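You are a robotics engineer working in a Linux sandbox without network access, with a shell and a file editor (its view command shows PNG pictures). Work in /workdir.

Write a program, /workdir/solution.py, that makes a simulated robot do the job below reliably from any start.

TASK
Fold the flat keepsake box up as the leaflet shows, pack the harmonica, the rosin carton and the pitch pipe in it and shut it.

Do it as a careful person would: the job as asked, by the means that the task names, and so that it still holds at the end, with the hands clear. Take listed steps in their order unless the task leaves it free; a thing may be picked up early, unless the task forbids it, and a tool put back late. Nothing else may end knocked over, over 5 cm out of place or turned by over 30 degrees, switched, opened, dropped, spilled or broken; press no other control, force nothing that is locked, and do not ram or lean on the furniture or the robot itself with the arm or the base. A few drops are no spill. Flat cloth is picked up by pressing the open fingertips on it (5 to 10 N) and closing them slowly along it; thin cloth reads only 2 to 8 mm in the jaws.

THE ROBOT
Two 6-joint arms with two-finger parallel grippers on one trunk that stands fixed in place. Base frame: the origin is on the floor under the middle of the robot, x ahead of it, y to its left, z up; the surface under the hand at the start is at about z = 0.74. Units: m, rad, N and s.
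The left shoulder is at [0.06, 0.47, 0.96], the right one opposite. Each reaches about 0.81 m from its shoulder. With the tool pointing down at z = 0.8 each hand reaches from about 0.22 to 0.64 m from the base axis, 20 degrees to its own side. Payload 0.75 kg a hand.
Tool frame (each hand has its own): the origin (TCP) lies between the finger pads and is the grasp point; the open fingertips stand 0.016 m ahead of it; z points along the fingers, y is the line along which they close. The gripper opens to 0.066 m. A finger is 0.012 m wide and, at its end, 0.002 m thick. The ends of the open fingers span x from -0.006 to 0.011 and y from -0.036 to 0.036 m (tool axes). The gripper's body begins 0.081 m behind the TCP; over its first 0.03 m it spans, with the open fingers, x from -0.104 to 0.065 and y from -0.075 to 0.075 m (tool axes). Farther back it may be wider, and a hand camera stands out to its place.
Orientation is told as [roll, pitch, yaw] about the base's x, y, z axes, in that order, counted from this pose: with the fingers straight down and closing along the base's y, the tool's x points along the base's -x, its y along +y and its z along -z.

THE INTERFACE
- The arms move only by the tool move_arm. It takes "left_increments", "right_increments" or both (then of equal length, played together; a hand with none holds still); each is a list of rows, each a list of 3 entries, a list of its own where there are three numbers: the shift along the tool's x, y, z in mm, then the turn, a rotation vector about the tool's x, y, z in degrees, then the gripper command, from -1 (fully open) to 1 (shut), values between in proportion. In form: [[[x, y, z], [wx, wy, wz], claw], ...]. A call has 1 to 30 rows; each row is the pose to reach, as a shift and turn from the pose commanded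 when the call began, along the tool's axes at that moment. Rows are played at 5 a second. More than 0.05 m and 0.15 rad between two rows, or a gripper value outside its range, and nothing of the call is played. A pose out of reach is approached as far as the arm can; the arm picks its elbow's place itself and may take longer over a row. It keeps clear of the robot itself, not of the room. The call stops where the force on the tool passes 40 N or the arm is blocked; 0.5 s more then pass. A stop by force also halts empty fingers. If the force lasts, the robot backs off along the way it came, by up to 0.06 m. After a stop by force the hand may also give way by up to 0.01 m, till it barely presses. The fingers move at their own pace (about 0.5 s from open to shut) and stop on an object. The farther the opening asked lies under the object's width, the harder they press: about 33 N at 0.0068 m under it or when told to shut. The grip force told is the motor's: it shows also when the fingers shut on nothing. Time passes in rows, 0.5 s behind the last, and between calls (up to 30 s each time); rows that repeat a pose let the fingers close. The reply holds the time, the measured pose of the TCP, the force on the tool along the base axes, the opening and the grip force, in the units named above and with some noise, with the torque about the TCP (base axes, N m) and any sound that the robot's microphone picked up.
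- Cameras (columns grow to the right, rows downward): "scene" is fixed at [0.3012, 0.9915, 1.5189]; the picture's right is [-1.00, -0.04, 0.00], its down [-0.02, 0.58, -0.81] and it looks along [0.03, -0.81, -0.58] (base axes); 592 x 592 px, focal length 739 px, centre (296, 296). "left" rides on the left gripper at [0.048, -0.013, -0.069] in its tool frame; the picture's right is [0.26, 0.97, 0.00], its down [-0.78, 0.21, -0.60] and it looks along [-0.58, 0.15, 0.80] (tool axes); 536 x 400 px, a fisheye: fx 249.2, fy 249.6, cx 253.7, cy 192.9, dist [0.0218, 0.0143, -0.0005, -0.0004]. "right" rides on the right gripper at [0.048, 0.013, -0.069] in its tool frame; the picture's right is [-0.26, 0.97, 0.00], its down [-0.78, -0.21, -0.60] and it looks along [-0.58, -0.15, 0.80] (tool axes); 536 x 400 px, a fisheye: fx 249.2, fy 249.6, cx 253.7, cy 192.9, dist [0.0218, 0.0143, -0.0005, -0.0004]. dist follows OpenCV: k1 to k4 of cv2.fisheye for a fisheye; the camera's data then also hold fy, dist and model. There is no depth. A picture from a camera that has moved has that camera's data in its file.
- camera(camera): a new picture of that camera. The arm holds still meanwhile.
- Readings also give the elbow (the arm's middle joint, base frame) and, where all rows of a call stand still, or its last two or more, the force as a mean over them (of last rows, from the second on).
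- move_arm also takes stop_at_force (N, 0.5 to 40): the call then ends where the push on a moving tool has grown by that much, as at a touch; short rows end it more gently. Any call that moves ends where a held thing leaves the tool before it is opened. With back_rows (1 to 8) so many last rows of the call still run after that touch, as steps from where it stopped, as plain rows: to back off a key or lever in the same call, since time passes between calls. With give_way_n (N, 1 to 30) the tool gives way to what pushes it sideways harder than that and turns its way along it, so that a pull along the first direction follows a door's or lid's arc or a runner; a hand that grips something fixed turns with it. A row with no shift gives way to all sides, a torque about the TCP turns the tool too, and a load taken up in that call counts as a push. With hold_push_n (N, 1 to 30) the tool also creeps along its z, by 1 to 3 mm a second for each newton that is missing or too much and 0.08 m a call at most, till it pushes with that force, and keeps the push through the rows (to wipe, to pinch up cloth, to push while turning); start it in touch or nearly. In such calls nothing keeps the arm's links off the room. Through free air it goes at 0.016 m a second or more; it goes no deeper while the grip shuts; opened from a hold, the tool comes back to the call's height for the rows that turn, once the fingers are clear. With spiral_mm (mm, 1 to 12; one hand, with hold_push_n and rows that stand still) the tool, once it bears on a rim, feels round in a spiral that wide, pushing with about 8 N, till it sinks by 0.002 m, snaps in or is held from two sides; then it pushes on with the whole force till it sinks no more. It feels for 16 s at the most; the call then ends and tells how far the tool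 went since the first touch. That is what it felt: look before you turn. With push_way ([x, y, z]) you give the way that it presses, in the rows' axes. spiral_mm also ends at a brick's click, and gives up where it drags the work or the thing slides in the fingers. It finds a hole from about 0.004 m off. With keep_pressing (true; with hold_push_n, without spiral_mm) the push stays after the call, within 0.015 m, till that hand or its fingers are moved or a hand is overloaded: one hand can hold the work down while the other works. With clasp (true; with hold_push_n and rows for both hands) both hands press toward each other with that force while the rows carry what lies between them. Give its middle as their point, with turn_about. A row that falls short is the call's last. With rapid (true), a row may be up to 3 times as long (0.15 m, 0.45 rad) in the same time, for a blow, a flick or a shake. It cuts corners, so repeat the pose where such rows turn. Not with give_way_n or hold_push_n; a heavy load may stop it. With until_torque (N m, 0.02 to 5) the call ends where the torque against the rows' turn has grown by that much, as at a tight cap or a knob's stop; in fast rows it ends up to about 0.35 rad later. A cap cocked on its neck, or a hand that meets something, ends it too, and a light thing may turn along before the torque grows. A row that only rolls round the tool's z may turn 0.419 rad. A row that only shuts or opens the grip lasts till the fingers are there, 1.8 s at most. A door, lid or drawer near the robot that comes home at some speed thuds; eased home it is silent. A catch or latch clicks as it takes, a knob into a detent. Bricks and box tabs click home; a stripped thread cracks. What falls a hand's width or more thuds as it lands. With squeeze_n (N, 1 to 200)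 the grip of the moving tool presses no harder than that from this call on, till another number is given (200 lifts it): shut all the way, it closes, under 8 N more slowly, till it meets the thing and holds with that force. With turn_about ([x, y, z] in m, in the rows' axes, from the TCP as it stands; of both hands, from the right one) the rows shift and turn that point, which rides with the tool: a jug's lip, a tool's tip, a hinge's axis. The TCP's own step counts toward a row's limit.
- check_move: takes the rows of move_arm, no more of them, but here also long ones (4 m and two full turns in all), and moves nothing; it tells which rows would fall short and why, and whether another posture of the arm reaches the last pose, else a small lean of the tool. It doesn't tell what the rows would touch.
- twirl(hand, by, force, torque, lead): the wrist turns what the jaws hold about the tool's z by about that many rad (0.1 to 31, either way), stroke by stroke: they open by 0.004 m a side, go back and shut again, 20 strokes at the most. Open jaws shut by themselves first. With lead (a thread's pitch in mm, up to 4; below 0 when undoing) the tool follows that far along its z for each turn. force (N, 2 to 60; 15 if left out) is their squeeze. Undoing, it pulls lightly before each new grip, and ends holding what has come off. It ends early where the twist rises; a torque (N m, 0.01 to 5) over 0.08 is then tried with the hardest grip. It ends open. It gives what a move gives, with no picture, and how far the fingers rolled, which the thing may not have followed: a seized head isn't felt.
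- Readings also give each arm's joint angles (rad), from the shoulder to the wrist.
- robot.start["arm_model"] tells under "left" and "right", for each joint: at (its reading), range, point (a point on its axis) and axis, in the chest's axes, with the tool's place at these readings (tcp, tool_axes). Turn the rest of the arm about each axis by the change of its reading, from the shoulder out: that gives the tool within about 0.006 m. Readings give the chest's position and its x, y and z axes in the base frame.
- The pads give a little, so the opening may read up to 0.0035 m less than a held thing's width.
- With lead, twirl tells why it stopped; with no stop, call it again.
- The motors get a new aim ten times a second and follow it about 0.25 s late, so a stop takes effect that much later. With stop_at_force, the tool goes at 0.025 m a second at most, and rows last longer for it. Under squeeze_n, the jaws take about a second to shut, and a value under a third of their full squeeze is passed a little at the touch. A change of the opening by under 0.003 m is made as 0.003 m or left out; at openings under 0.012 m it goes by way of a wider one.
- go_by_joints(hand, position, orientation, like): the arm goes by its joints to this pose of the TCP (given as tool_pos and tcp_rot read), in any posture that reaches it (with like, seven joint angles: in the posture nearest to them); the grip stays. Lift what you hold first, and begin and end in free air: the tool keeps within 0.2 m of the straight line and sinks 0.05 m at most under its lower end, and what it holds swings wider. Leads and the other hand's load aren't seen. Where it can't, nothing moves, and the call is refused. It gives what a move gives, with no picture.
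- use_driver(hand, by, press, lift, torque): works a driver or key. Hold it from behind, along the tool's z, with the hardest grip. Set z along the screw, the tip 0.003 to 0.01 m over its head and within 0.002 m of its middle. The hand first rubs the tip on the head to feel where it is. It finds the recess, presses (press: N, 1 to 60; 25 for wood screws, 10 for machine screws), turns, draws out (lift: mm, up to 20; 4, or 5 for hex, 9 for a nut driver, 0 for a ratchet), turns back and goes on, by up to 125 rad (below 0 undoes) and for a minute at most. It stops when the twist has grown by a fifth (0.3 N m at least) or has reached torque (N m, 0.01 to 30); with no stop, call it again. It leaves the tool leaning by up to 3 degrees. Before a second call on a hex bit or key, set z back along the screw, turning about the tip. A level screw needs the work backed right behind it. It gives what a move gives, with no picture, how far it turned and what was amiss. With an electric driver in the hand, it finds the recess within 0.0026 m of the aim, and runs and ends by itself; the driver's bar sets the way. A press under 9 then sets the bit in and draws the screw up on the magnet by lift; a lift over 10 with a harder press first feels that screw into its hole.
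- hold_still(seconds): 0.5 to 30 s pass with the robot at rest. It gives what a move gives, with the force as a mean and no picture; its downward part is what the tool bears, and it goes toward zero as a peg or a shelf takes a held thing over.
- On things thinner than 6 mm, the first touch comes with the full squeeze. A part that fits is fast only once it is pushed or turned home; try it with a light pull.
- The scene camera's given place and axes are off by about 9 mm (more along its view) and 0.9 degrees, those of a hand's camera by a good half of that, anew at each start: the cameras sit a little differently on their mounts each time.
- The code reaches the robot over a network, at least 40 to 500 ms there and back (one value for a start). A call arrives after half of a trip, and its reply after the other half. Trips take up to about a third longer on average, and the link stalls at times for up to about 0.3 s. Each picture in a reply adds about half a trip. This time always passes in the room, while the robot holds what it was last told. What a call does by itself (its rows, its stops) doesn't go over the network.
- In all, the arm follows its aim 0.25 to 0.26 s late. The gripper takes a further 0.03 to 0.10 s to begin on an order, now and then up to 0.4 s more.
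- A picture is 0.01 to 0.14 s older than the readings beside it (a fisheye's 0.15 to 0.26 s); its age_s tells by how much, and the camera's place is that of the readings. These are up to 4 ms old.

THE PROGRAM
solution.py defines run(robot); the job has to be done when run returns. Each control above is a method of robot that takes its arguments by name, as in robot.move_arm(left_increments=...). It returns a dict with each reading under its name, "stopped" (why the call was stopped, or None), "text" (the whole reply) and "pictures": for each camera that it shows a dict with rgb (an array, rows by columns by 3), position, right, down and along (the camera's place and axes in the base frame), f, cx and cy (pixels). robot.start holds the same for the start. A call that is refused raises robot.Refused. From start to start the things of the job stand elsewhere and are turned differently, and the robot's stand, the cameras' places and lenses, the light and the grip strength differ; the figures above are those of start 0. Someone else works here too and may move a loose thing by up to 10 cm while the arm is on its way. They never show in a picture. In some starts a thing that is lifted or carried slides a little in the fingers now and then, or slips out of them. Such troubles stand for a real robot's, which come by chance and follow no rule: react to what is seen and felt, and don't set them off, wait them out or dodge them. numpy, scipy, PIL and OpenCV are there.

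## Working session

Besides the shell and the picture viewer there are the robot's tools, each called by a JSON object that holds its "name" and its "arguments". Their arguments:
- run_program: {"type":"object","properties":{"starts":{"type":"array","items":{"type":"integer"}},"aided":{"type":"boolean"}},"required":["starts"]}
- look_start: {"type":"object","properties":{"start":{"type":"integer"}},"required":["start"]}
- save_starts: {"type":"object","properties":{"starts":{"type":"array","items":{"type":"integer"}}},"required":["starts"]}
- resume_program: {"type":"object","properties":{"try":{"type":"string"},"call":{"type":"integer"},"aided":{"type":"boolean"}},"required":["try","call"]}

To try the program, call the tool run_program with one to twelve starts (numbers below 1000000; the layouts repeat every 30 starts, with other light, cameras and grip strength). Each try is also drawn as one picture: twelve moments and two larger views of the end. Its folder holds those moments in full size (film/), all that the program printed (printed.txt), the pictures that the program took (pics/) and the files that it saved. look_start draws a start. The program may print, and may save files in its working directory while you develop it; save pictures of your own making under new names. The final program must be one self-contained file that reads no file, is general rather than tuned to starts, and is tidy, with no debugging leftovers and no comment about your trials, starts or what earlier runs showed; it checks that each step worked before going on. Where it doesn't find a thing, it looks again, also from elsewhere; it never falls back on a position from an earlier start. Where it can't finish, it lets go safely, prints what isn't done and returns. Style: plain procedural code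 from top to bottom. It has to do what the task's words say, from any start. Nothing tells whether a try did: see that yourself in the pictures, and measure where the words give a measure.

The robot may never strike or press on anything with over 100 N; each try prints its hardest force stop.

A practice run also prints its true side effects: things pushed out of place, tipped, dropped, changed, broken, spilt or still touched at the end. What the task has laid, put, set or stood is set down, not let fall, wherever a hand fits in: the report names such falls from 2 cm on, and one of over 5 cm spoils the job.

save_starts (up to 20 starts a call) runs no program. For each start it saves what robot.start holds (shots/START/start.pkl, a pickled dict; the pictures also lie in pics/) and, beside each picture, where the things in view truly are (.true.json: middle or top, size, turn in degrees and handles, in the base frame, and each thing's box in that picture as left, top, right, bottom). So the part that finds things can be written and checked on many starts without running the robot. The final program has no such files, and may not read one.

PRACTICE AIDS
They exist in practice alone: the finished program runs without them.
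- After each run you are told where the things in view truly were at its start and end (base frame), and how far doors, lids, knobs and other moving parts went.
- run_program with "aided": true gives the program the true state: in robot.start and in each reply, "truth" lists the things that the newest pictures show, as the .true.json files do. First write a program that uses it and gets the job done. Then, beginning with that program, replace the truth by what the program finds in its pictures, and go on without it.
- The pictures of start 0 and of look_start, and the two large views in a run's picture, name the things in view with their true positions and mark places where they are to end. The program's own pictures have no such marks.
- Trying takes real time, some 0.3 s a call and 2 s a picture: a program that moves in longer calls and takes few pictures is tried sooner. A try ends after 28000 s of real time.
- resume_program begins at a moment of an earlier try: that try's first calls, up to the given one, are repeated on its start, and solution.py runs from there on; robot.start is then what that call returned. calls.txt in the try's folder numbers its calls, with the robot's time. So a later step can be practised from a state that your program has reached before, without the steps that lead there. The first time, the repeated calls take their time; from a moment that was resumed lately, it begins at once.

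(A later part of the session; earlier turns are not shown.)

```bash
cd /workdir; cat src/5move.py src/6fold.py
```

```text
# ---------------------------------------------------------------- moving and holding the box

SPOTS = {       # where the box has to lie for the arms to reach what a step needs
    'far side': (0.35, -0.17, 0), 'near side': (0.405, -0.24, 0), 'ears': (0.375, -0.26, 0),
    'inner wall': (0.375, -0.26, 0), 'front wall': (0.331, -0.16, 0), 'flap': (0.385, -0.1, 0),
    'near wing': (0.385, -0.1, 0), 'far wing': (0.385, -0.1, -20), 'lid': (0.338, -0.11, 0), 'shut': (0.363, -0.037, 17)}


def first_reachable(hand, ways, what):
    """The first of several ways, each a list of poses, that the hand can follow."""
    for way in ways:
        if reachable(hand, [pose[:2] for pose in way]):
            return way
    raise RuntimeError(f'the {hand} hand cannot reach {what}')


def carried_along(spot, place, closing):
    """Poses of a hand that stays at one place on the box while the box goes to a spot."""
    change = spot - BOX['pose']
    count = int(max(norm(change[:2]) / 0.012, abs(change[2]) / 3, 2)) + 1
    poses = [BOX['pose'] + change * share for share in np.linspace(0, 1, count + 1)]
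    return [(np.r_[pose[:2], TABLE] + rot(UP, pose[2]) @ place, down(rot(UP, pose[2]) @ closing)) for pose in poses]


def pin(hand, point, R, newtons):
    """Hold the box down with the shut fingertips."""
    arm = ARM[hand]
    over(hand, point + 0.04 * UP, R, 0)
    arrive(hand, point + 0.012 * UP)
    go(hand, point + 0.001 * UP, step=0.004)
    press(hand, 12)
    arm['press'], rows = 16, [arm['aim'] + (0, ZERO, TIP)] * 2
    for _ in range(5):
        if bear(hand, rows, newtons):
            break


def withdraw(*hands):
    for hand in hands:
        lift(hand, 0.02)
        park(hand, box_top() + 0.035)


def drag_ways(hand, spot, rows):
    """Ways for one hand's fingertips to stay on the flat box while it goes to a spot, the most upright first."""
    across = unit(np.cross(UP, ARM[hand]['shoulder'] - at(0, rows[0], 0)))
    return [[(point, rot(across, lean) @ down(sign * across)) for point, _ in carried_along(spot, [u, v, CARD], EY)]
            for lean in (0, 20, 35) for v in rows for u in (0, 0.06, -0.06) for sign in (-1, 1)]


def drag(spot):
    """Slide the flat box under the fingertips; it takes both hands to turn it."""
    ways = {}
    if abs(spot[2] - BOX['pose'][2]) > 2:
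        ways = {'left': way for way in drag_ways('left', spot, (0.18,))[::-1] if reachable('left', way)}
    if not ways:
        spot = np.r_[spot[:2], BOX['pose'][2]]
    rows = (-0.2, -0.12) if ways else (-0.06, -0.12, -0.2)
    ways['right'] = first_reachable('right', drag_ways('right', spot, rows), 'the flat box')
    withdraw('right')
    for hand, way in ways.items():
        pin(hand, *way[0], 16)
    note('drag', list(ways), [(force(h), ARM[h]['press']) for h in ways])
    play({hand: [row(point, R, 0, 5.5 * unit(way[-1][0] - way[0][0] + 1e-6) - ARM[hand]['press'] * UP) for point, R in way]
          for hand, way in ways.items()})
    note('   dragged', [(force(h), (where(h) - ways[h][-1][0]) * 1000) for h in ways])
    withdraw(*ways)
    BOX['pose'] = spot


def shift(spot):
    """Slide the box by a raised side, lifted a little so that the table does not hold it back."""
    hand = 'right'
    u = 0.093 + 0.03 * cos(BOX['folds']['far side'])
    way = first_reachable(hand, [carried_along(spot, [side * u, v, 0.032], -EX) for side in SIDES
                                 for v in (-0.01, -0.03, -0.05) if BOX['folds'][SIDES[side] + ' side'] > 70], 'the box')
    point, R = way[0]
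    over(hand, point + 0.045 * UP, R, 0.045)
    arrive(hand, point, step=0.012)
    stay(hand, 0, 5, squeeze_n=24)
    go(hand, point + 0.007 * UP, step=0.004)
    arrive(hand, way[-1][0] + 0.007 * UP, way[-1][1], step=0.012)
    go(hand, way[-1][0] + 0.002 * UP, step=0.004)
    stay(hand, 0.03, 3)
    lift(hand, 0.05)
    BOX['pose'] = spot


def bring_box(step, slack=0.012, farther=0):
    """Move the box to the spot for a step, unless it lies within that slack of it."""
    spot = SPOTS[step] + farther * EX
    for _ in range(6):
        off = BOX['pose'] - spot
        if norm(off[:2]) < slack and abs(off[2]) < slack * 300:
            return
        if where('left')[1] < 0.25:
            withdraw('left')
        if BOX['folds']['far side'] > 70:
            shift(spot)
        else:
            drag(spot)
        look_over('right')
        slack += 0.001
    raise RuntimeError('the box could not be moved into place')


# ---------------------------------------------------------------- raising a panel that lies on the table

CREASES = {     # point on the hinge, outer finger, length, steepest lean, resting angle wanted, first bend
    'far side': ((0.0915, -0.02), -1, 0.0515, 50, 84, 160),
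    'near side': ((-0.0915, -0.02), 1, 0.0515, 50, 84, 160),
    'inner wall': ((0, 0.1544), 1, 0.0492, 47, 14, 150),
    'flap': ((0, -0.33), -1, 0.042, 50, 80, 160),
    'near wing': ((-0.087, -0.235), 1, 0.0425, 50, 54, 110),
    'far wing': ((0.087, -0.235), -1, 0.0425, 44, 54, 110)}


def stroke(name, bend, harder):
    """Press one fingertip down behind a hinge and fold the panel up to that angle with the other."""
    hand, arm, rest = 'right', ARM['right'], max(BOX['folds'][name], 0)
    place, side, length, steepest = CREASES[name][:4]
    if name == 'inner wall':        # creased too far, it would fold instead of raising the front wall
        steepest -= rest
    hinge, out = at(*place, CARD), np.array(PANELS[name][2]) @ box_axes()
    spare = OPEN - length * cos(rest) - CARD * sin(rest)
    behind = min(0.046, length - 0.003, max(spare - 0.006, 0.63 * spare))
    inner, outer, foot = finger(-side, OPEN), finger(side, OPEN), hinge - out * behind

    def leaning(lean):
        return rot(np.cross(out, UP), lean) @ down(side * out)

    def pivot(lean, opening, asked=None, push=ZERO, back=0):
        point = foot - out * back + UP * 0.002 * sin(max(lean, 0))
        return row(point, leaning(lean), opening if asked is None else asked, push, finger(-side, opening))

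    def narrowest(lean):
        return behind * cos(lean) + CARD + length * cos(min(92 if lean >= steepest else 86, bend - lean))

    arm.update(press=22, overloaded=False)
    over(hand, foot + 0.06 * UP, leaning(0), OPEN, inner)
    if rest < 14:       # feel for the table, then keep the outer fingertip just over it
        beside = foot + out * OPEN - CARD * UP
        arrive(hand, beside + 0.012 * UP, leaning(-6), tip=outer)
        go(hand, beside, step=0.004, tip=outer)
        play({hand: [row(beside, leaning(-6), OPEN, -UP * newtons, outer) for newtons in (6, 12, 18, 24)]})
        table, lean = where(hand, outer)[2], -2.8
        foot[2] = table + CARD
        for _ in range(12):
            firm = bear(hand, [pivot(lean, OPEN)] * 2)
            gap = (where(hand, outer)[2] - table) * 1000
            if firm and abs(gap - 0.05) < 0.25:
                break
            lean += np.clip((0.05 - gap) / 1.15, -1, 1)
    else:
        lean = 0
        go(hand, foot + 0.008 * UP, step=0.008, tip=inner, free=True)
        go(hand, foot, step=0.004, tip=inner)
        press(hand, 16)
        for _ in range(5):
            if bear(hand, [pivot(lean, OPEN)] * 2):
                break
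    foot[2] = where(hand, inner)[2]
    upright, closed, slipped = lean, 0.006, False
    squeeze = (11 if 3 < rest < 33 else 15) + 2 * harder        # more would pull the card from under the finger
    trace = []
    for _ in range(40):     # close on the panel's edge, then lean over with it
        opening = width(hand)
        tight = opening < narrowest(lean) + 0.002 or (closed < 0.0007 and opening < 0.0655)
        slipped = rest < 20 and lean > upright and closed > 0.005 and NOW['reply']['right_finger_force'] < 2.5
        trace.append('%.0f:w%.0f f%.0f a%.0f' % (lean, opening * 1000, NOW['reply']['right_finger_force'], TR.get(name, {}).get('now', 0)))
        if slipped or arm['overloaded'] or (tight and lean >= steepest):
            break
        leans = np.linspace(lean, min(steepest, lean + 6), 4)[1:] if tight or lean > upright else [lean] * 2
        lean = leans[-1]
        asked = max(opening - 0.008, narrowest(lean))
        inward = np.interp(lean, [25, 45], [5 + 3 * harder, 0]) * (rest < 20 and (opening < 0.0635 or lean > upright))
        bear(hand, [pivot(each, max(asked, opening - closed), asked, -inward * out) for each in leans], squeeze_n=squeeze)
        closed = max(opening - width(hand), 0)
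    opening, back, reached = width(hand), 0, 0
    last = (behind * sin(180 - bend) + CARD) / sin(180 - bend + lean)
    for _ in range(8 if behind > 0.03 else 0):      # draw the panel over, since it springs back
        if arm['overloaded'] or reached > bend - 1:
            break
        openings = np.linspace(opening, max(last, opening - 0.005), 3)
        bear(hand, [pivot(lean, each, push=-5 * out, back=back) for each in openings], squeeze_n=30)
        opening, tip = openings[-1], where(hand, finger(side, width(hand)))
        across, up = (tip - hinge) @ out, tip[2] - foot[2]
        reached = np.degrees(np.arctan2(up, across) + np.arcsin(min(CARD / np.hypot(across, up), 1)))
        if opening <= last:
            back, last = back + 0.001, last - 0.003
    opening = width(hand)
    note('stroke', name, 'rest %.0f behind %.0f lean %.0f w %.0f reached %.0f/%.0f' % (rest, behind * 1000, lean, opening * 1000, reached, bend), 'SLIP' * bool(slipped), 'OVER' * arm['overloaded'], 'true', TR.get(name, {}).get('now'), 'foot %.1f' % ((where(hand, finger(-side, opening)) - hinge) @ out * 1000), frontst() if name == 'inner wall' else '', '|', ', '.join(trace) if rest < 30 else '')
    for newtons in (14, 9, 5, 2, 0):        # lean back and open; lifted while it leans, the hand would hook the box
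        opening, pointing = width(hand), true_pose(hand)[1][:, 2]
        lean = np.degrees(np.arctan2(pointing @ out, -pointing[2]))
        foot = where(hand, finger(-side, opening)) - UP * 0.002 * sin(max(lean, 0))
        if play({hand: [pivot(lean + (min(lean, 12) - lean) * share, min(OPEN, opening + 0.004 + (OPEN - opening) * share),
                              push=-newtons * UP) for share in np.r_[0, np.linspace(0, 1, 12)]]}):
            break
    lift(hand, 0.06)
    return reached


def crease(name):
    """Stroke a panel until it rests at the angle wanted."""
    wanted, bend = CREASES[name][4:]
    ears = {ear: 6 for ear in PANELS if PANELS[ear][0] == name and ear.endswith('ear')}
    slips = 0
    for _ in range(18):
        before = BOX['folds'][name]
        if before >= wanted:
            return
        if slips and slips % 3 == 0:        # the table's edge may be in the finger's way
            bring_box(name, 0.005, 0.008 * (-1) ** slips)
        else:
            bring_box(name, 0.013)
        reached = stroke(name, bend, slips > 0)
        BOX['folds'][name] = max(min(before + 15, wanted), 0.54 * reached)
        for ear in ears:        # bent this far, a side presses its ears outward on the floor
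            BOX['folds'][ear] = min(BOX['folds'][ear], 2 * (146 - reached))
        rest = look_at_fold('right', name, 25, ears)
        slips = slips + 1 if rest < min(before + 5, 20) else 0
        if reached > bend - 8:
            bend = min(bend + max(wanted + 3 - rest, 0) / 0.7, 172)
    raise RuntimeError(f'the {name} does not stay folded')


# ---------------------------------------------------------------- the ears

EARS = {f'{SIDES[su]} {ENDS[sv]} ear': (su, sv) for su, sv in ((1, -1), (-1, -1), (-1, 1), (1, 1))}


def ear_frame(su, sv, height):
    """An ear's hinge at that height, the way out of the box across it and the way out along it."""
    U, V = box_axes()
    tilt = 0.04 * cos(BOX['folds'][SIDES[su] + ' side'])
    return at(su * (0.0915 + tilt), sv * 0.0932, height), su * U, sv * V, tilt


def dip(hand, point, R, opening, height):
    """Come down from that height over a point, the fingers round a panel; False if they landed on it."""
    over(hand, point + (height + 0.012) * UP, R, opening)
    arrive(hand, point + height * UP)
    return go(hand, point, step=0.008) and where(hand)[2] < point[2] + 0.006


def holds_card(hand, layers=1):
    """Whether the fingers are where they should be, with that much card between them."""
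    return abs(width(hand) - 0.0052 * layers + 0.0028) < 0.0013 * layers and norm(true_pose(hand)[0] - ARM[hand]['aim'][0]) < 0.014


def fold_ear(su, sv, bend):
    """Take an ear from above and turn it in about its upright hinge, farther than it has to stay."""
    hand, name = 'right', f'{SIDES[su]} {ENDS[sv]} ear'
    hinge, U, V, tilt = ear_frame(su, sv, 0.031)

    def pose(angle, sign):
        along = V * cos(angle) - U * sin(angle)
        return hinge + 0.038 * along - U * tilt * min(1, angle / 60), down(sign * np.cross(UP, along)), None

    sweeps = [np.r_[np.linspace(max(BOX['folds'][name], first), bend, 24), np.linspace(bend, 88, 9)] for first in (-12, -5, 3)]
    way = first_reachable(hand, [[pose(angle, sign) for angle in sweep] for sweep in sweeps for sign in (1, -1)], f'the {name}')
    if dip(hand, *way[0][:2], 0.06, 0.028) and stay(hand, 0, 5, squeeze_n=30) and holds_card(hand):
        BOX['folds'][name] = 0.52 * bend if play({hand: path(hand, way)}) and holds_card(hand) else 30
    note('ear', name, 'w %.1f' % (width(hand) * 1000), BOX['folds'][name], (true_pose(hand)[0] - ARM[hand]['aim'][0]) * 1000)
    lift(hand, 0.045, 0.02)


def crimp_ear(su):
    """Pinch a back ear flat against its side, so that it rests square."""
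    hand, name = 'right', f'{SIDES[su]} back ear'
    hinge, U, V, _ = ear_frame(su, -1, 0.028)

    def pose(angle, sign):
        slant = min(42, (180 - angle) / 2)
        closing = U * cos(slant) - V * sin(slant)
        tip = hinge + 0.036 * (V * cos(angle) - U * sin(angle)) + 0.002 * (V * sin(angle) + U * cos(angle))
        opening = np.clip(((hinge - tip) @ U + 0.002 + 0.016 * sin(slant)) / cos(slant), 0.003, OPEN)
        return tip + closing * opening / 2, down(sign * closing), opening

    angles = np.linspace(BOX['folds'][name] - 18, 180, 18)
    way = first_reachable(hand, [[pose(angle, sign) for angle in angles] for sign in (1, -1)], f'the {name}')
    if dip(hand, *way[0], 0.031):
        play({hand: path(hand, way)}, squeeze_n=30)
        if stay(hand, 0, 3) and holds_card(hand, 2):
            BOX['folds'][name] = 96
        note('crimp', name, 'w %.1f' % (width(hand) * 1000), TR.get(name, {}).get('now'), (true_pose(hand)[0] - ARM[hand]['aim'][0]) * 1000)
        play({hand: path(hand, way[::-2])})
    lift(hand, 0.045)


def look_at_ears():
    for su in SIDES:
        doubts = {name: 30 for name in EARS if EARS[name][0] == su and BOX['folds'][name] < 66}
        look('right', [(-0.08 * su, 0)], (0.11 * su, 0), doubts)


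def fold_ears():
    for _ in range(5):
        loose = [name for name in EARS if BOX['folds'][name] < (66 if 'front' in name else 87)]
        if not loose:
            return
        bring_box('ears')
        withdraw('right')
        pin('left', at(0, 0.19, CARD), rot(-EX - 0.176 * EY, 40) @ FINGERS_DOWN, 16)
        for name in loose:
            if BOX['folds'][name] < 66:
                fold_ear(*EARS[name], 152)
            if 'back' in name and BOX['folds'][name] >= 66:
                crimp_ear(EARS[name][0])
        withdraw('right', 'left')
        before = BOX['pose'].copy()
        look_at_ears()
        if abs(BOX['pose'][2] - before[2]) > 7:     # the box turned along with an ear
            BOX['folds'].update({name: min(BOX['folds'][name], 60) for name in loose if 'front' in name})
    raise RuntimeError('the ears do not stay folded in')


# ---------------------------------------------------------------- the double front wall

def heading(angle):
    return np.array([cos(angle), sin(angle)])


def rolled(wall, fold, aside=0):
    """The left hand's row with the front wall at one angle and the inner wall folded down by another."""
    V, slope = box_axes()[1], wall + fold
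    edge = 0.051 * heading(wall) + 0.0067 * heading(wall + 0.3 * fold) + 0.0492 * heading(slope)
    short = np.interp(slope, [130, 170], [0.012, 0.016])
    v, z = edge - short * heading(max(slope, 75)) + CARD * heading(max(slope, 75) - 90)
    lean = np.clip((262 - slope) * 0.55, -2, 40)
    R = rot(np.cross(UP, V), lean) @ rot(V, -min(24, (40 - lean) * 0.7)) @ down(V)
    to_wall = np.clip((CARD - v * sin(wall) + z * cos(wall)) / sin(wall + lean), 0.008, OPEN)
    opening = np.clip((slope - 70) * 0.0008, 0, min(to_wall + np.interp(slope, [150, 178], [0.009, 0]), OPEN))
    push = 3 * (UP * cos(slope) - V * sin(slope)) - UP * np.clip((fold - 100) * 0.4, 0, 12)
    return row(at(-0.03, 0.0967 + v + aside, CARD / 2 + max(z, 0.002)), R, opening, push, finger(-1, opening))


def roll_wall():
    """Raise the front wall by its inner wall, roll that down inside, and end gripping both."""
    hand, folds = 'left', BOX['folds']
    wall, fold = max(folds['front wall'], 0), folds['wall top'] + folds['inner wall']
    p, R, opening = rolled(wall, fold, 0.015)[:3]
    over(hand, p + R @ TIP + 0.04 * UP + 0.01 * box_axes()[1], R, opening)
    arrive(hand, p + R @ TIP, step=0.01)
    bias = ARM[hand]['bias']
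    way = [(wall + 14 * share, fold + 27 * share) for share in np.linspace(0, 1, 5)]
    way += [(angle, fold + 27) for angle in np.linspace(min(wall + 20, 90), 90, 14)]
    way += [(90, angle) for angle in np.arange(fold + 33, 180, 6)] + [(90, 180)]
    for first in range(0, len(way), 4):
        early = way[first][1] < 100
        moved = play({hand: [rolled(*angles) for angles in way[first:first + 4]]}, early, squeeze_n=20)
        note('   roll', np.round(way[first:first + 4][-1]), frontst(), (true_pose(hand)[0] - ARM[hand]['aim'][0]) * 1000, 'w %.1f' % (width(hand) * 1000))
        if early and (not moved or true_pose(hand)[0][2] > ARM[hand]['aim'][0][2] + 0.014):
            ARM[hand]['bias'] = bias
            return False
    ARM[hand]['bias'], last = bias, rolled(90, 180)
    for _ in range(4):      # the tabs stand over their slots only when the walls are pinched together
        stay(hand, 0, 4, squeeze_n=200)
        relax(hand)
        note('   pinch w %.1f' % (width(hand) * 1000), frontst(), inbox(hand), force(hand))
        if width(hand) < 0.0095:
            return width(hand) > 0.005
        opening = width(hand) + 0.006
        stay(hand, opening, 2)
        play({hand: path(hand, [(at(-0.03, 0.1 - opening / 2, 0.021), last[1], None)], 0.005, push=last[3])})
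    return False


def seat_tabs():
    """Press on the top of the double wall while the left hand, which holds it shut, strokes the inner wall down."""
    U, V = box_axes()
    arm, grip = ARM['right'], where('left')
    BOX['pose'][:2] += V[:2] * ((grip - at(0, 0.0933, 0)) @ V)
    NOW['clicked'] = False
    travel('right', at(0.085, 0, 0.096), rot(U, 12) @ rot(V, 32) @ down(U), 0)
    for aside in (0, -0.004, 0.004, -0.002, 0.002, 0.008, -0.008)[:TRIES]:
        point = at(0.068, 0.0915 + aside, 0.057)
        arrive('right', point + 0.012 * UP)
        go('right', point, step=0.003)
        press('right', 16)
        arm['press'], rows = 24, [arm['aim'] + (0, ZERO, TIP)] * 2
        for _ in range(6):
            on_top = where('right')[2] > point[2] - 0.008
            if not on_top or bear('right', rows, 33):
                break
        note('   seat', arm['press'], force('right'), inbox('right'), frontst())
        if on_top:
            play({'left': path('left', [(np.r_[grip[:2], TABLE + 0.011], None, None)], 0.002, push=-14 * UP)}, squeeze_n=14)
            note('   slid', force('right'), inbox('right'), force('left'), inbox('left'), 'w %.1f' % (width('left') * 1000), frontst())
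            if NOW['clicked']:
                break
            play({'left': path('left', [(np.r_[grip[:2], TABLE + 0.022], None, None)], 0.004, push=10 * UP)})
            relax('left')
            note('   up', force('right'), inbox('right'), force('left'), inbox('left'), 'w %.1f' % (width('left') * 1000), frontst())
        lift('right', point[2] + 0.012 - where('right')[2])
    relax('left')
    stay('left', 0.05, 3)
    if NOW['clicked']:
        bear('right', rows, 33)
        bear('right', rows, 33)
    note('   open', force('right'), inbox('right'), frontst())
    lift('right', 0.012)
    go('right', where('right') + 0.02 * U - 0.06 * V + 0.02 * UP)


def look_at_front():
    """See whether the front wall stands locked, has sprung back, or never rose."""
    names = ('front wall', 'wall top', 'inner wall', 'far front ear', 'near front ear')
    states = ((90, 90, 90, 90, 90), (52, 31, 70, 83, 83), (30, 3, 40, 80, 80), (0, 1, 22, 80, 80))
    look('right', [(0.18, 0.08), (-0.12, 0.08)], (0, 0.06), {'front wall': 8, 'inner wall': 8}, 0.24,
         [dict(zip(names, state)) for state in states])
    if BOX['folds']['front wall'] > 76:
        BOX['folds'].update(dict.fromkeys(names + ('far side', 'near side'), 90))


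def close_front():
    for _ in range(ROUNDS):
        if BOX['folds']['front wall'] > 76:
            return
        if BOX['folds']['front wall'] < 10:
            crease('inner wall')
        bring_box('front wall', 0.007)
        U = box_axes()[0]
        pin('right', at(0.02, -0.03, CARD), rot(U, 30) @ down(-U), 20)
        held = roll_wall()
        lift('right', 0.008)
        go('right', at(0, -0.08, 0.12))
        if held and not SKIP.pop():
            seat_tabs()
        lift('left', 0.045, 0.05)
        go('left', at(0, 0.2, 0.13))
        withdraw('left')
        look_at_front()
    if BOX['folds']['front wall'] <= 76:
        raise RuntimeError('the tabs of the inner wall do not stay in their slots')
```

```bash
cd /workdir; cat src/7pack.py src/8shut.py src/9run.py; echo; echo ------ TAIL; cat dev/tail.py dev/x2.py
```

```text
# ---------------------------------------------------------------- picking and placing

def grasps(name, middle, along, goal, closing):
    """Pairs of tool axes to take a thing and to set it down with, the best first."""
    length, breadth = THINGS[name][:2]
    toward = unit((ARM['left']['shoulder'] - middle) * [1, 1, 0])
    others = [SEEN[other][0] + SEEN[other][1] * share * (THINGS[other][0] - THINGS[other][1])
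              for other in SEEN if other != name for share in (-0.5, 0, 0.5)]
    options = []
    for turn in range(0, 360, 180 if length > breadth else 30):
        across = rot(UP, turn) @ np.cross(UP, along)
        room = min([norm(middle + side * across * 0.04 - other) for side in SIDES for other in others] + [0.05])
        for lean in (16, 24, 8, 30):
            for sign in (-1, 1):
                cost = abs(lean - 17) - 20 * np.cross(UP, across) @ toward - 1500 * room + sign
                options.append((cost, rot(across, -lean) @ down(sign * across), rot(closing, -lean) @ down(sign * closing)))
    for _, start, end in sorted(options, key=lambda option: option[0]):
        if all(reachable('left', [(point + z * UP, R) for z in (0, 0.04)]) for point, R in ((middle, start), (goal, end))):
            return start, end
    return None


def draw_nearer(name):
    """Slide a thing that lies too far off toward the shoulder, with the fingertips on its top."""
    hand, (middle, along) = 'left', SEEN[name]
    toward = unit((ARM[hand]['shoulder'] - middle) * [1, 1, 0])
    sideways, top = np.cross(UP, toward), middle + THICK * UP - 0.003 * toward
    way = first_reachable(hand, [[(top + toward * distance + z * UP, rot(sideways, lean) @ down(sign * sideways))
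                                  for distance, z in ((0, 0.015), (0, 0), (0.13, 0))]
                                 for lean in range(24, 49, 6) for sign in (-1, 1)], f'the {name}')
    over(hand, *way[0], 0)
    stay(hand, free=True)
    go(hand, top, step=0.004)
    press(hand, 9)
    play({hand: path(hand, [way[-1] + (0,)], 0.008, push=3 * toward - 9 * UP)})
    note('drawn', force(hand), (where(hand) - way[-1][0]) * 1000)
    lift(hand, 0.05)
    SEEN[name] = [middle + 0.11 * toward, along]


def holds(name):
    return abs(width('left') - THINGS[name][1] + 0.001) < 0.005


def carry(name, goal, closing):
    """Take a thing and set it down at the goal, the fingers closing that way; False if that failed."""
    hand, arm = 'left', ARM['left']
    _, breadth, grip, _ = THINGS[name]
    find_thing(name)
    axes = grasps(name, *SEEN[name], goal, closing)
    if not axes:
        draw_nearer(name)
        return False
    middle = SEEN[name][0]
    over(hand, middle + 0.06 * UP, axes[0], OPEN)
    score, closer, _ = match_thing([take_view(hand)], name, middle[:2] - 0.09, middle[:2] + 0.09, 0.001)
    note('closer', name, score, (closer - middle) * 1000)
    if score < 0.35 or norm(closer - middle) > 0.02:
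        return False
    if score > 0.6:
        middle = closer
    arrive(hand, middle + 0.028 * UP, opening=min(breadth + 0.02, OPEN))
    go(hand, middle + 0.005 * UP, step=0.008)
    stay(hand, 0, 6, squeeze_n=grip)
    note('grip', name, 'w %.1f' % (width(hand) * 1000))
    arm['carrying'] = holds(name)
    if arm['carrying']:
        travel(hand, goal + 0.075 * UP, axes[1], clear=0.08)
        arm['carrying'] = holds(name) and stay(hand, free=True) and go(hand, goal + 0.017 * UP, step=0.012, free=True)
    done = arm['carrying'] and holds(name)
    arm['carrying'] = False
    if done:
        go(hand, goal + 0.005 * UP, step=0.004)
        SEEN[name] = [np.r_[goal[:2], TABLE], np.cross(UP, closing)]
    note('carried', name, done, 'w %.1f' % (width(hand) * 1000))
    stay(hand, min(breadth + 0.01, OPEN), 3)
    lift(hand, 0.08)
    return done


def in_the_way(name):
    middle, along = SEEN[name]
    length, breadth = THINGS[name][:2]
    ends = [middle + along * side * (length - breadth) / 2 for side in SIDES]
    return any(end[0] - breadth / 2 < 0.5 and end[1] - breadth / 2 < 0.095 for end in ends)


def make_room():
    """Put aside the things that lie where the box has to go."""
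    survey_things(THINGS)
    for name in THINGS:
        for _ in range(5):
            if not in_the_way(name):
                break
            places = [np.array([x, y, TABLE]) for x in np.arange(0.35, 0.48, 0.02) for y in np.arange(0.18, 0.31, 0.02)]
            goal = max(places, key=lambda place: min([norm(place - SEEN[other][0]) for other in THINGS if other != name] + [0.13]))
            carry(name, goal, EX)
        else:
            raise RuntimeError(f'the {name} could not be put aside')
    park('left')
    look_over('right')


def is_packed(name):
    u, v = box_axes() @ (SEEN[name][0] - at(0, 0, 0))
    return max(abs(u), abs(v)) < 0.08


def pack():
    for name, (_, _, _, place) in THINGS.items():
        for _ in range(7):
            if is_packed(name):
                break
            carry(name, at(*place, CARD), box_axes()[0])
            find_thing(name)
            look_at_lid('left', LID_LOW[1:])
        else:
            raise RuntimeError(f'the {name} could not be packed')


# ---------------------------------------------------------------- the lid

LID_LOW = ((0, 0, 58), (20, 2, 58), (42, 15, 58))        # likely angles of back wall, lid and wings
LID_HIGH = ((50, 30, 60), (91, 61, 88), (90, 89, 88))


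def on_lid(u, swing, along, off):
    """A point along the lid from its hinge and off its outer face, the lid swung up that far from flat."""
    v, z = 0.051 * heading(180 - min(swing, 90)) + along * heading(180 - swing) + off * heading(270 - swing)
    return at(u, v - 0.0965, z + CARD / 2)


def lid_swing():
    return BOX['folds']['back wall'] + BOX['folds']['lid']


def look_at_lid(hand, states):
    """Measure how the lid stands, from guesses at the angles of back wall, lid and wings."""
    guesses = [{'back wall': wall, 'lid': lid, 'far wing': wings, 'near wing': wings} for wall, lid, wings in states]
    doubts = {'back wall': 10, 'lid': 10, 'flap': 5, 'far wing': 4, 'near wing': 4}
    look(hand, [(-0.12, -0.05), (0.12, 0.02)], (0, -0.07), doubts, 0.36, guesses)


def start_lid():
    """Lift the lid by a wing, so that it rests high enough for a hand to get under it."""
    hand = 'right'
    for turn in range(4):
        if lid_swing() > 15:
            return
        bring_box('lid')
        withdraw('right')
        U = box_axes()[0]
        pin('left', at(0.01, 0.003, CARD), rot(U, -25) @ down(U), 22)
        u = 0.087 + 0.028 * cos(BOX['folds']['far wing'])
        way = [(on_lid(u, swing, 0.065, -0.02), rot(U, -0.35 * swing) @ down(-U), None)
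               for swing in np.r_[np.linspace(max(lid_swing(), 0), 94 + 4 * turn, 19), np.linspace(94, 55, 7)]]
        over(hand, way[0][0] + 0.05 * UP, way[0][1], 0.035)
        arrive(hand, way[0][0], step=0.012)
        stay(hand, 0, 4, squeeze_n=20)
        note('wing w %.1f' % (width(hand) * 1000))
        if width(hand) > 0.001:
            play({hand: path(hand, way)})
            BOX['folds'].update({'back wall': 18, 'lid': 2})
        stay(hand, 0.03, 3)
        go(hand, where(hand) + true_pose(hand)[1] @ [0, 0, -0.03] + 0.02 * UP)
        withdraw('right', 'left')
        look_at_lid(hand, LID_LOW)
    raise RuntimeError('the lid does not stay off the table')


def pushing(swing, along=0.14, off=0.004, u=0, twist=0, opening=0):
    """A pose of the right hand with one fingertip on the lid's outer face."""
    U, V = box_axes()
    R = rot(UP * sin(swing) - V * cos(swing), -twist) @ rot(U, np.clip(160 - swing, 15, min(70, 36 + swing))) @ down(U)
    return on_lid(u, swing, along, off) - R[:, 1] * opening / 2, R, opening


def push_lid_up():
    """With the left hand on the front wall, push back wall and lid up until the lid leans over the box."""
    hand, swing, U = 'right', lid_swing(), box_axes()[0]
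    withdraw('right')
    pin('left', at(0, 0.093, 0.056), rot(U, -45) @ down(U), 14)
    travel(hand, *pushing(swing, 0.22, 0.04), clear=box_top() + 0.05)
    arrive(hand, *pushing(swing, off=0.03))
    for swings in np.array_split(np.linspace(swing, 121, 33), 3):
        play({hand: path(hand, [pushing(each) for each in swings])}, True)
        note('   push', swings[-1], lidst())


def stand_lid():
    start_lid()
    bring_box('shut', 0.007)
    push_lid_up()
    play({'right': path('right', [pushing(swing) for swing in range(120, 24, -4)] + [pushing(28, 0.22, 0.02)])})
    BOX['folds'].update({'back wall': 37, 'lid': 8})
    park('right', box_top() + 0.05)
    lift('left', 0.04)
    look_at_lid('left', LID_LOW)


def together(left, right, squeeze=ZERO):
    """Move both hands through their poses in step, pushing toward each other with that force."""
    rows = dict(left=path('left', left, push=-squeeze), right=path('right', right, push=squeeze))
    count = max(map(len, rows.values()))
    play({hand: [own[((k + 1) * len(own) - 1) // count] for k in range(count)] for hand, own in rows.items()}, True)
    note('   both', lidst(), *[(true_pose(k)[0] - ARM[k]['aim'][0]) * 1000 for k in HANDS])


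def enter_wings():
    """Press both wings in and bring the lid down between the hands till they are inside the box."""
    U, V = box_axes()
    slant = U * cos(54) + V * sin(54)

    def far(swing, u):
        return on_lid(u, swing, 0.135, -0.024), rot(np.cross(UP, slant), 54) @ down(np.cross(slant, UP)), 0

    def near(swing, u, off=0.004):
        return pushing(swing, off=off, u=0.061 - u, twist=22, opening=OPEN)

    push_lid_up()
    play({'right': path('right', [pushing(121, u=-0.056, opening=OPEN), near(121, 0.117)])}, True)
    play({'right': path('right', [near(121, 0.08)], 0.008, push=3 * U)})
    note('   near in', lidst())
    lift('left', 0.02)
    point, R, _ = far(121, 0.12)
    go('left', point + 0.07 * V + 0.005 * U, R)
    go('left', point, free=True)
    go('left', far(121, 0.105)[0], free=True)
    biases = {hand: ARM[hand]['bias'] for hand in HANDS}
    for u in (0.09, 0.08):
        together([far(121, u)], [near(121, 0.08)], 5 * U)
    for swing in range(128, 153, 8):
        together([far(swing - 4, 0.08), far(swing, 0.08)], [near(swing - 4, 0.08), near(swing, 0.08)], 5 * U)
        if any(true_pose(hand)[0][2] > ARM[hand]['aim'][0][2] + 0.012 for hand in HANDS):
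            break       # a wing has landed on a side
    for hand in HANDS:
        note('   bias', hand, (ARM[hand]['bias'] - biases[hand]) * 1000)
        ARM[hand]['bias'] = biases[hand]
    together([far(swing, 0.105)], [near(swing, 0.105)])
    together([far(swing, 0.125)], [near(swing, 0.105, 0.04)])
    go('left', where('left') + 0.08 * V + 0.03 * UP)
    BOX['folds'].update({'back wall': 91, 'lid': 61, 'far wing': 88, 'near wing': 88})
    park('right', 0.24)


def tuck_flap():
    """Lower the lid, push the flap in behind the front wall, and press the lid home."""
    U, swing = box_axes()[0], min(lid_swing(), 160)
    R = rot(U, -56) @ down(U)
    over('left', at(0, 0.17, 0.09), rot(U, -30) @ down(U), 0)
    arrive('left', at(0, 0.135, 0.08), R)
    over('right', *pushing(swing, off=0.03))
    stay('right', free=True)
    together([(at(0, 0.118, 0.073), R, 0)], [pushing(each) for each in np.linspace(swing + 2, 163.5, 4)])
    go('left', at(0, 0.079, 0.073), step=0.008)
    note('   tucked', lidst())
    play({'right': path('right', [pushing(each) for each in (165, 167, 169, 171)])})
    go('left', at(0, 0.13, 0.08))
    note('   away', lidst())
    play({'right': path('right', [pushing(each) for each in (173, 175, 177, 179, 180)])})
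    press('right', 10)
    note('   home', lidst(), where('right'), force('right'))
    BOX['folds'].update({'lid': 85})
    withdraw('right', 'left')


def shut():
    for _ in range(5):
        if lid_swing() < 140:
            bring_box('shut', 0.012)
            enter_wings()
            look_at_lid('left', LID_HIGH)
        else:
            tuck_flap()
            look('right', [(-0.16, 0), (0.16, 0)], (0, 0), {'lid': 8, 'flap': 8}, 0.22,
                 [{'back wall': wall, 'lid': lid, 'far wing': wings, 'near wing': wings} for wall, lid, wings in LID_HIGH])
            if lid_swing() > 175:
                return
    raise RuntimeError('the lid does not stay shut')


# ---------------------------------------------------------------- the job

STEPS = (       # what has to be done, how, and how to see where things stand if that went wrong
    ('finding the flat box', calibrate, lambda: None),
    ('making room for the box', make_room, lambda: look_over('right')),
    ('raising the far side', lambda: crease('far side'), lambda: look_at_fold('right', 'far side', 35)),
    ('raising the near side', lambda: crease('near side'), lambda: look_at_fold('right', 'near side', 35)),
    ('folding the ears in', fold_ears, look_at_ears),
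    ('locking the front wall', close_front, look_at_front),
    ('creasing the flap', lambda: crease('flap'), lambda: look_at_fold('right', 'flap', 35)),
    ('creasing the near wing', lambda: crease('near wing'), lambda: look_at_fold('right', 'near wing', 35)),
    ('creasing the far wing', lambda: crease('far wing'), lambda: look_at_fold('right', 'far wing', 35)),
    ('raising the back wall and lid', stand_lid, lambda: look_at_lid('right', LID_LOW)),
    ('packing the three things', pack, lambda: look_at_lid('left', LID_LOW)),
    ('shutting the lid', shut, lambda: look_at_lid('left', LID_LOW[1:] + LID_HIGH)))


def let_go():
    """Put down what is carried, open both hands and take them out of the way."""
    for hand in HANDS:
        try:
            relax(hand)
            if ARM[hand]['carrying']:
                ARM[hand]['carrying'] = False
                go(hand, np.r_[where(hand)[:2], TABLE + 0.008], step=0.008)
            stay(hand, min(width(hand) + 0.012, OPEN), 3)
            lift(hand, 0.06)
            park(hand, 0.24)
        except (RuntimeError, NOW['robot'].Refused) as error:
            print(f'The {hand} hand could not be parked: {error}.')


def attempt(what, step, look_again):
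    """Do one step; if it goes wrong, let go, look again and go on from what is seen."""
    for turn in range(3):
        try:
            if turn:
                look_again()
            step()
            return True
        except (RuntimeError, NOW['robot'].Refused) as error:
            print(f'Trouble in {what}: {error}.')
            say(traceback.format_exc())
            let_go()
    return False


def run(robot):
    set_up(robot)
    for number, step in enumerate(STEPS):
        if not attempt(*step):
            print('Not done:', ', '.join(what for what, _, _ in STEPS[number:]) + '.')
            return
    for hand in HANDS:
        park(hand)
    print('The box is folded, packed and shut.')

------ TAIL


# ================================================================ development only
import pickle, time, sys
np.set_printoptions(suppress=True, precision=3, linewidth=220)
LOG = []; TR = {}; T0 = time.time()
NAMES = {'left': 'far', 'right': 'near'}
def dname(n):
    n = n.replace('flat keepsake box ', '').replace('lid flap', 'flap').replace(' lid wing', ' wing')
    return n.replace('left', 'far').replace('right', 'near')
class Count:
    def __init__(s, robot, n=0): s.r = robot; s.n = n; s.start = robot.start; s.Refused = robot.Refused; s.keep(robot.start)
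    def keep(s, r): TR.update({dname(x['name']): x for x in r.get('truth', [])})
    def __getattr__(s, k):
        f = getattr(s.r, k)
        def g(**kw):
            if NOW['reply']['clock'] > NOW.get('until', 1e9): raise TooLong()
            s.n += 1; old = TR.get('flat keepsake box'); r = f(**kw); s.keep(r); new = TR.get('flat keepsake box')
            if old and new:
                d = (np.array(new['centre']) - old['centre']) * 1000; dy = (new['yaw'] - old['yaw'] + 180) % 360 - 180
                chain = [x.name for x in traceback.extract_stack()[:-1] if x.name not in ('<lambda>', 'send', 'play', 'g', 'attempt', 'stages', 'run', '<module>')][-3:]
                if (norm(d) > 6 or abs(dy) > 4) and not {'shift', 'drag'} & set(chain): say('   MOVE', s.n, np.round(d).astype(int), round(dy), '>'.join(chain))
            odd = [l[:170] for l in r['text'].split('\n') if l and not re.match('clock|left_|right_|chest|stops so|left joints|right joints|stopped: None', l)] if k != 'camera' else []
            if odd: say('   ODD', s.n, odd, [r.get(h + '_ft_force') for h in HANDS], '>'.join([x.name for x in traceback.extract_stack()[:-1] if x.name not in ('<lambda>', 'send', 'play')][-2:]))
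            return r
        return g
def say(*a):
    with open('notes.txt', 'a') as f: print(*a, file=f)
def note(*a):
    say('[%d %ds %ds]' % (NOW['robot'].n, NOW['reply']['clock'], time.time() - T0), *['%.3f' % x if isinstance(x, float) else x for x in a])
def true_state():
    b = TR.get('flat keepsake box')
    return b and (np.r_[b['centre'][:2], (b['yaw']) % 360 - 180], {k: round(v['now']) for k, v in TR.items() if abs(v.get('now', 0)) > 0.5})
_make_view = make_view
def make_view(hand, picture):
    v = _make_view(hand, picture)
    LOG.append(dict(hand=hand, n=NOW['robot'].n, picture=dict(picture, rgb=cv2.imencode('.png', picture['rgb'])[1]), reply={k: x for k, x in NOW['reply'].items() if k != 'pictures'},
                    arm={k: x for k, x in ARM[hand].items() if k != 'free'}, box=pickle.loads(pickle.dumps(BOX)), truth=dict(TR), tag=NOW.get('tag')))
    with open('log.pkl', 'ab') as f: pickle.dump(LOG.pop(), f)
    return v
def ck(name):
    pickle.dump((ARM, BOX, {k: v for k, v in NOW.items() if k != 'robot'}, TR, NOW['robot'].n), open('ck_%s.pkl' % name, 'wb')); note('CHECKPOINT', name)
def resume(robot, run, name):
    a, b, c, t, n = pickle.load(open('/workdir/runs/%s/ck_%s.pkl' % (run, name), 'rb')); ARM.update(a); BOX.update(b); NOW.update(c); TR.update(t); NOW['robot'] = Count(robot, n)
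def lidst():
    t = true_state()
    return '' if not t else ' '.join('%s=%d' % (k, t[1].get(k, 0)) for k in ('back wall', 'lid', 'flap', 'far wing', 'near wing')) + ' %s' % t[0]
def noted(fit, doubts):
    t = true_state(); short = lambda k: k.replace(' wall', 'W').replace(' wing', 'Wg').replace(' side', 'S').replace(' front ear', 'FE').replace(' back ear', 'BE').replace('wall ', '')
    names = [k for k in fit['doubts'] if k in (doubts or {}) or (t and abs(t[1].get(k, 0) - fit['folds'][k]) > 4)]
    note('look %.2f' % fit['share'], fit['pose'], *([(fit['pose'] - t[0]) * [1000, 1000, 1]] if t else []), ' '.join('%s=%.0f~%.1f' % (short(k), fit['folds'][k], fit['doubts'][k]) + ('/%d' % t[1].get(k, 0) if t else '') for k in names))
def frontst():
    t = true_state()
    return '' if not t else '%s %s' % ([t[1].get(k, 0) for k in ('front wall', 'wall top', 'inner wall')], t[0])
import traceback
TRIES, ROUNDS, SKIP = 7, 4, [False] * 99
LIMIT = dict(all=800)
STAGES = list(zip('calibrate room far near ears front flap nwing fwing stand pack shut'.split(), STEPS))
class TooLong(Exception): pass
def stages(first=0, last=99):
    for name, step in STAGES[first:last]:
        NOW['tag'] = name; NOW['until'] = NOW['reply']['clock'] + LIMIT.get(name, LIMIT.get('all', 1e9))
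        try:
            if not attempt(*step): print('GAVE UP', name); return
        except Exception as e:
            say(traceback.format_exc()); print('FAILED', name, repr(e)[:150]); return
        NOW['seen'] = dict(SEEN); ck(name)
    for h in HANDS: park(h)
    print('DONE', lidst())
def snap(tag, cam='scene'):
    cv2.imwrite('s_%s.png' % tag, NOW['robot'].camera(camera=cam)['pictures'][cam]['rgb'][..., ::-1])
def inbox(h): return np.round(rot(UP, -BOX['pose'][2]) @ (where(h) - at(0, 0, 0)) * 1000, 1)
def resume_any(robot, runs, ckname):
    x = robot.start['clock']
    name = min(runs, key=lambda r: abs(pickle.load(open('/workdir/runs/%s/ck_%s.pkl' % (r, ckname), 'rb'))[2]['reply']['clock'] - x))
    resume(robot, name, ckname); SEEN.update(NOW['seen']); NOW['clicked'] = False
def run(robot):
    robot = Count(robot); set_up(robot); stages()
```

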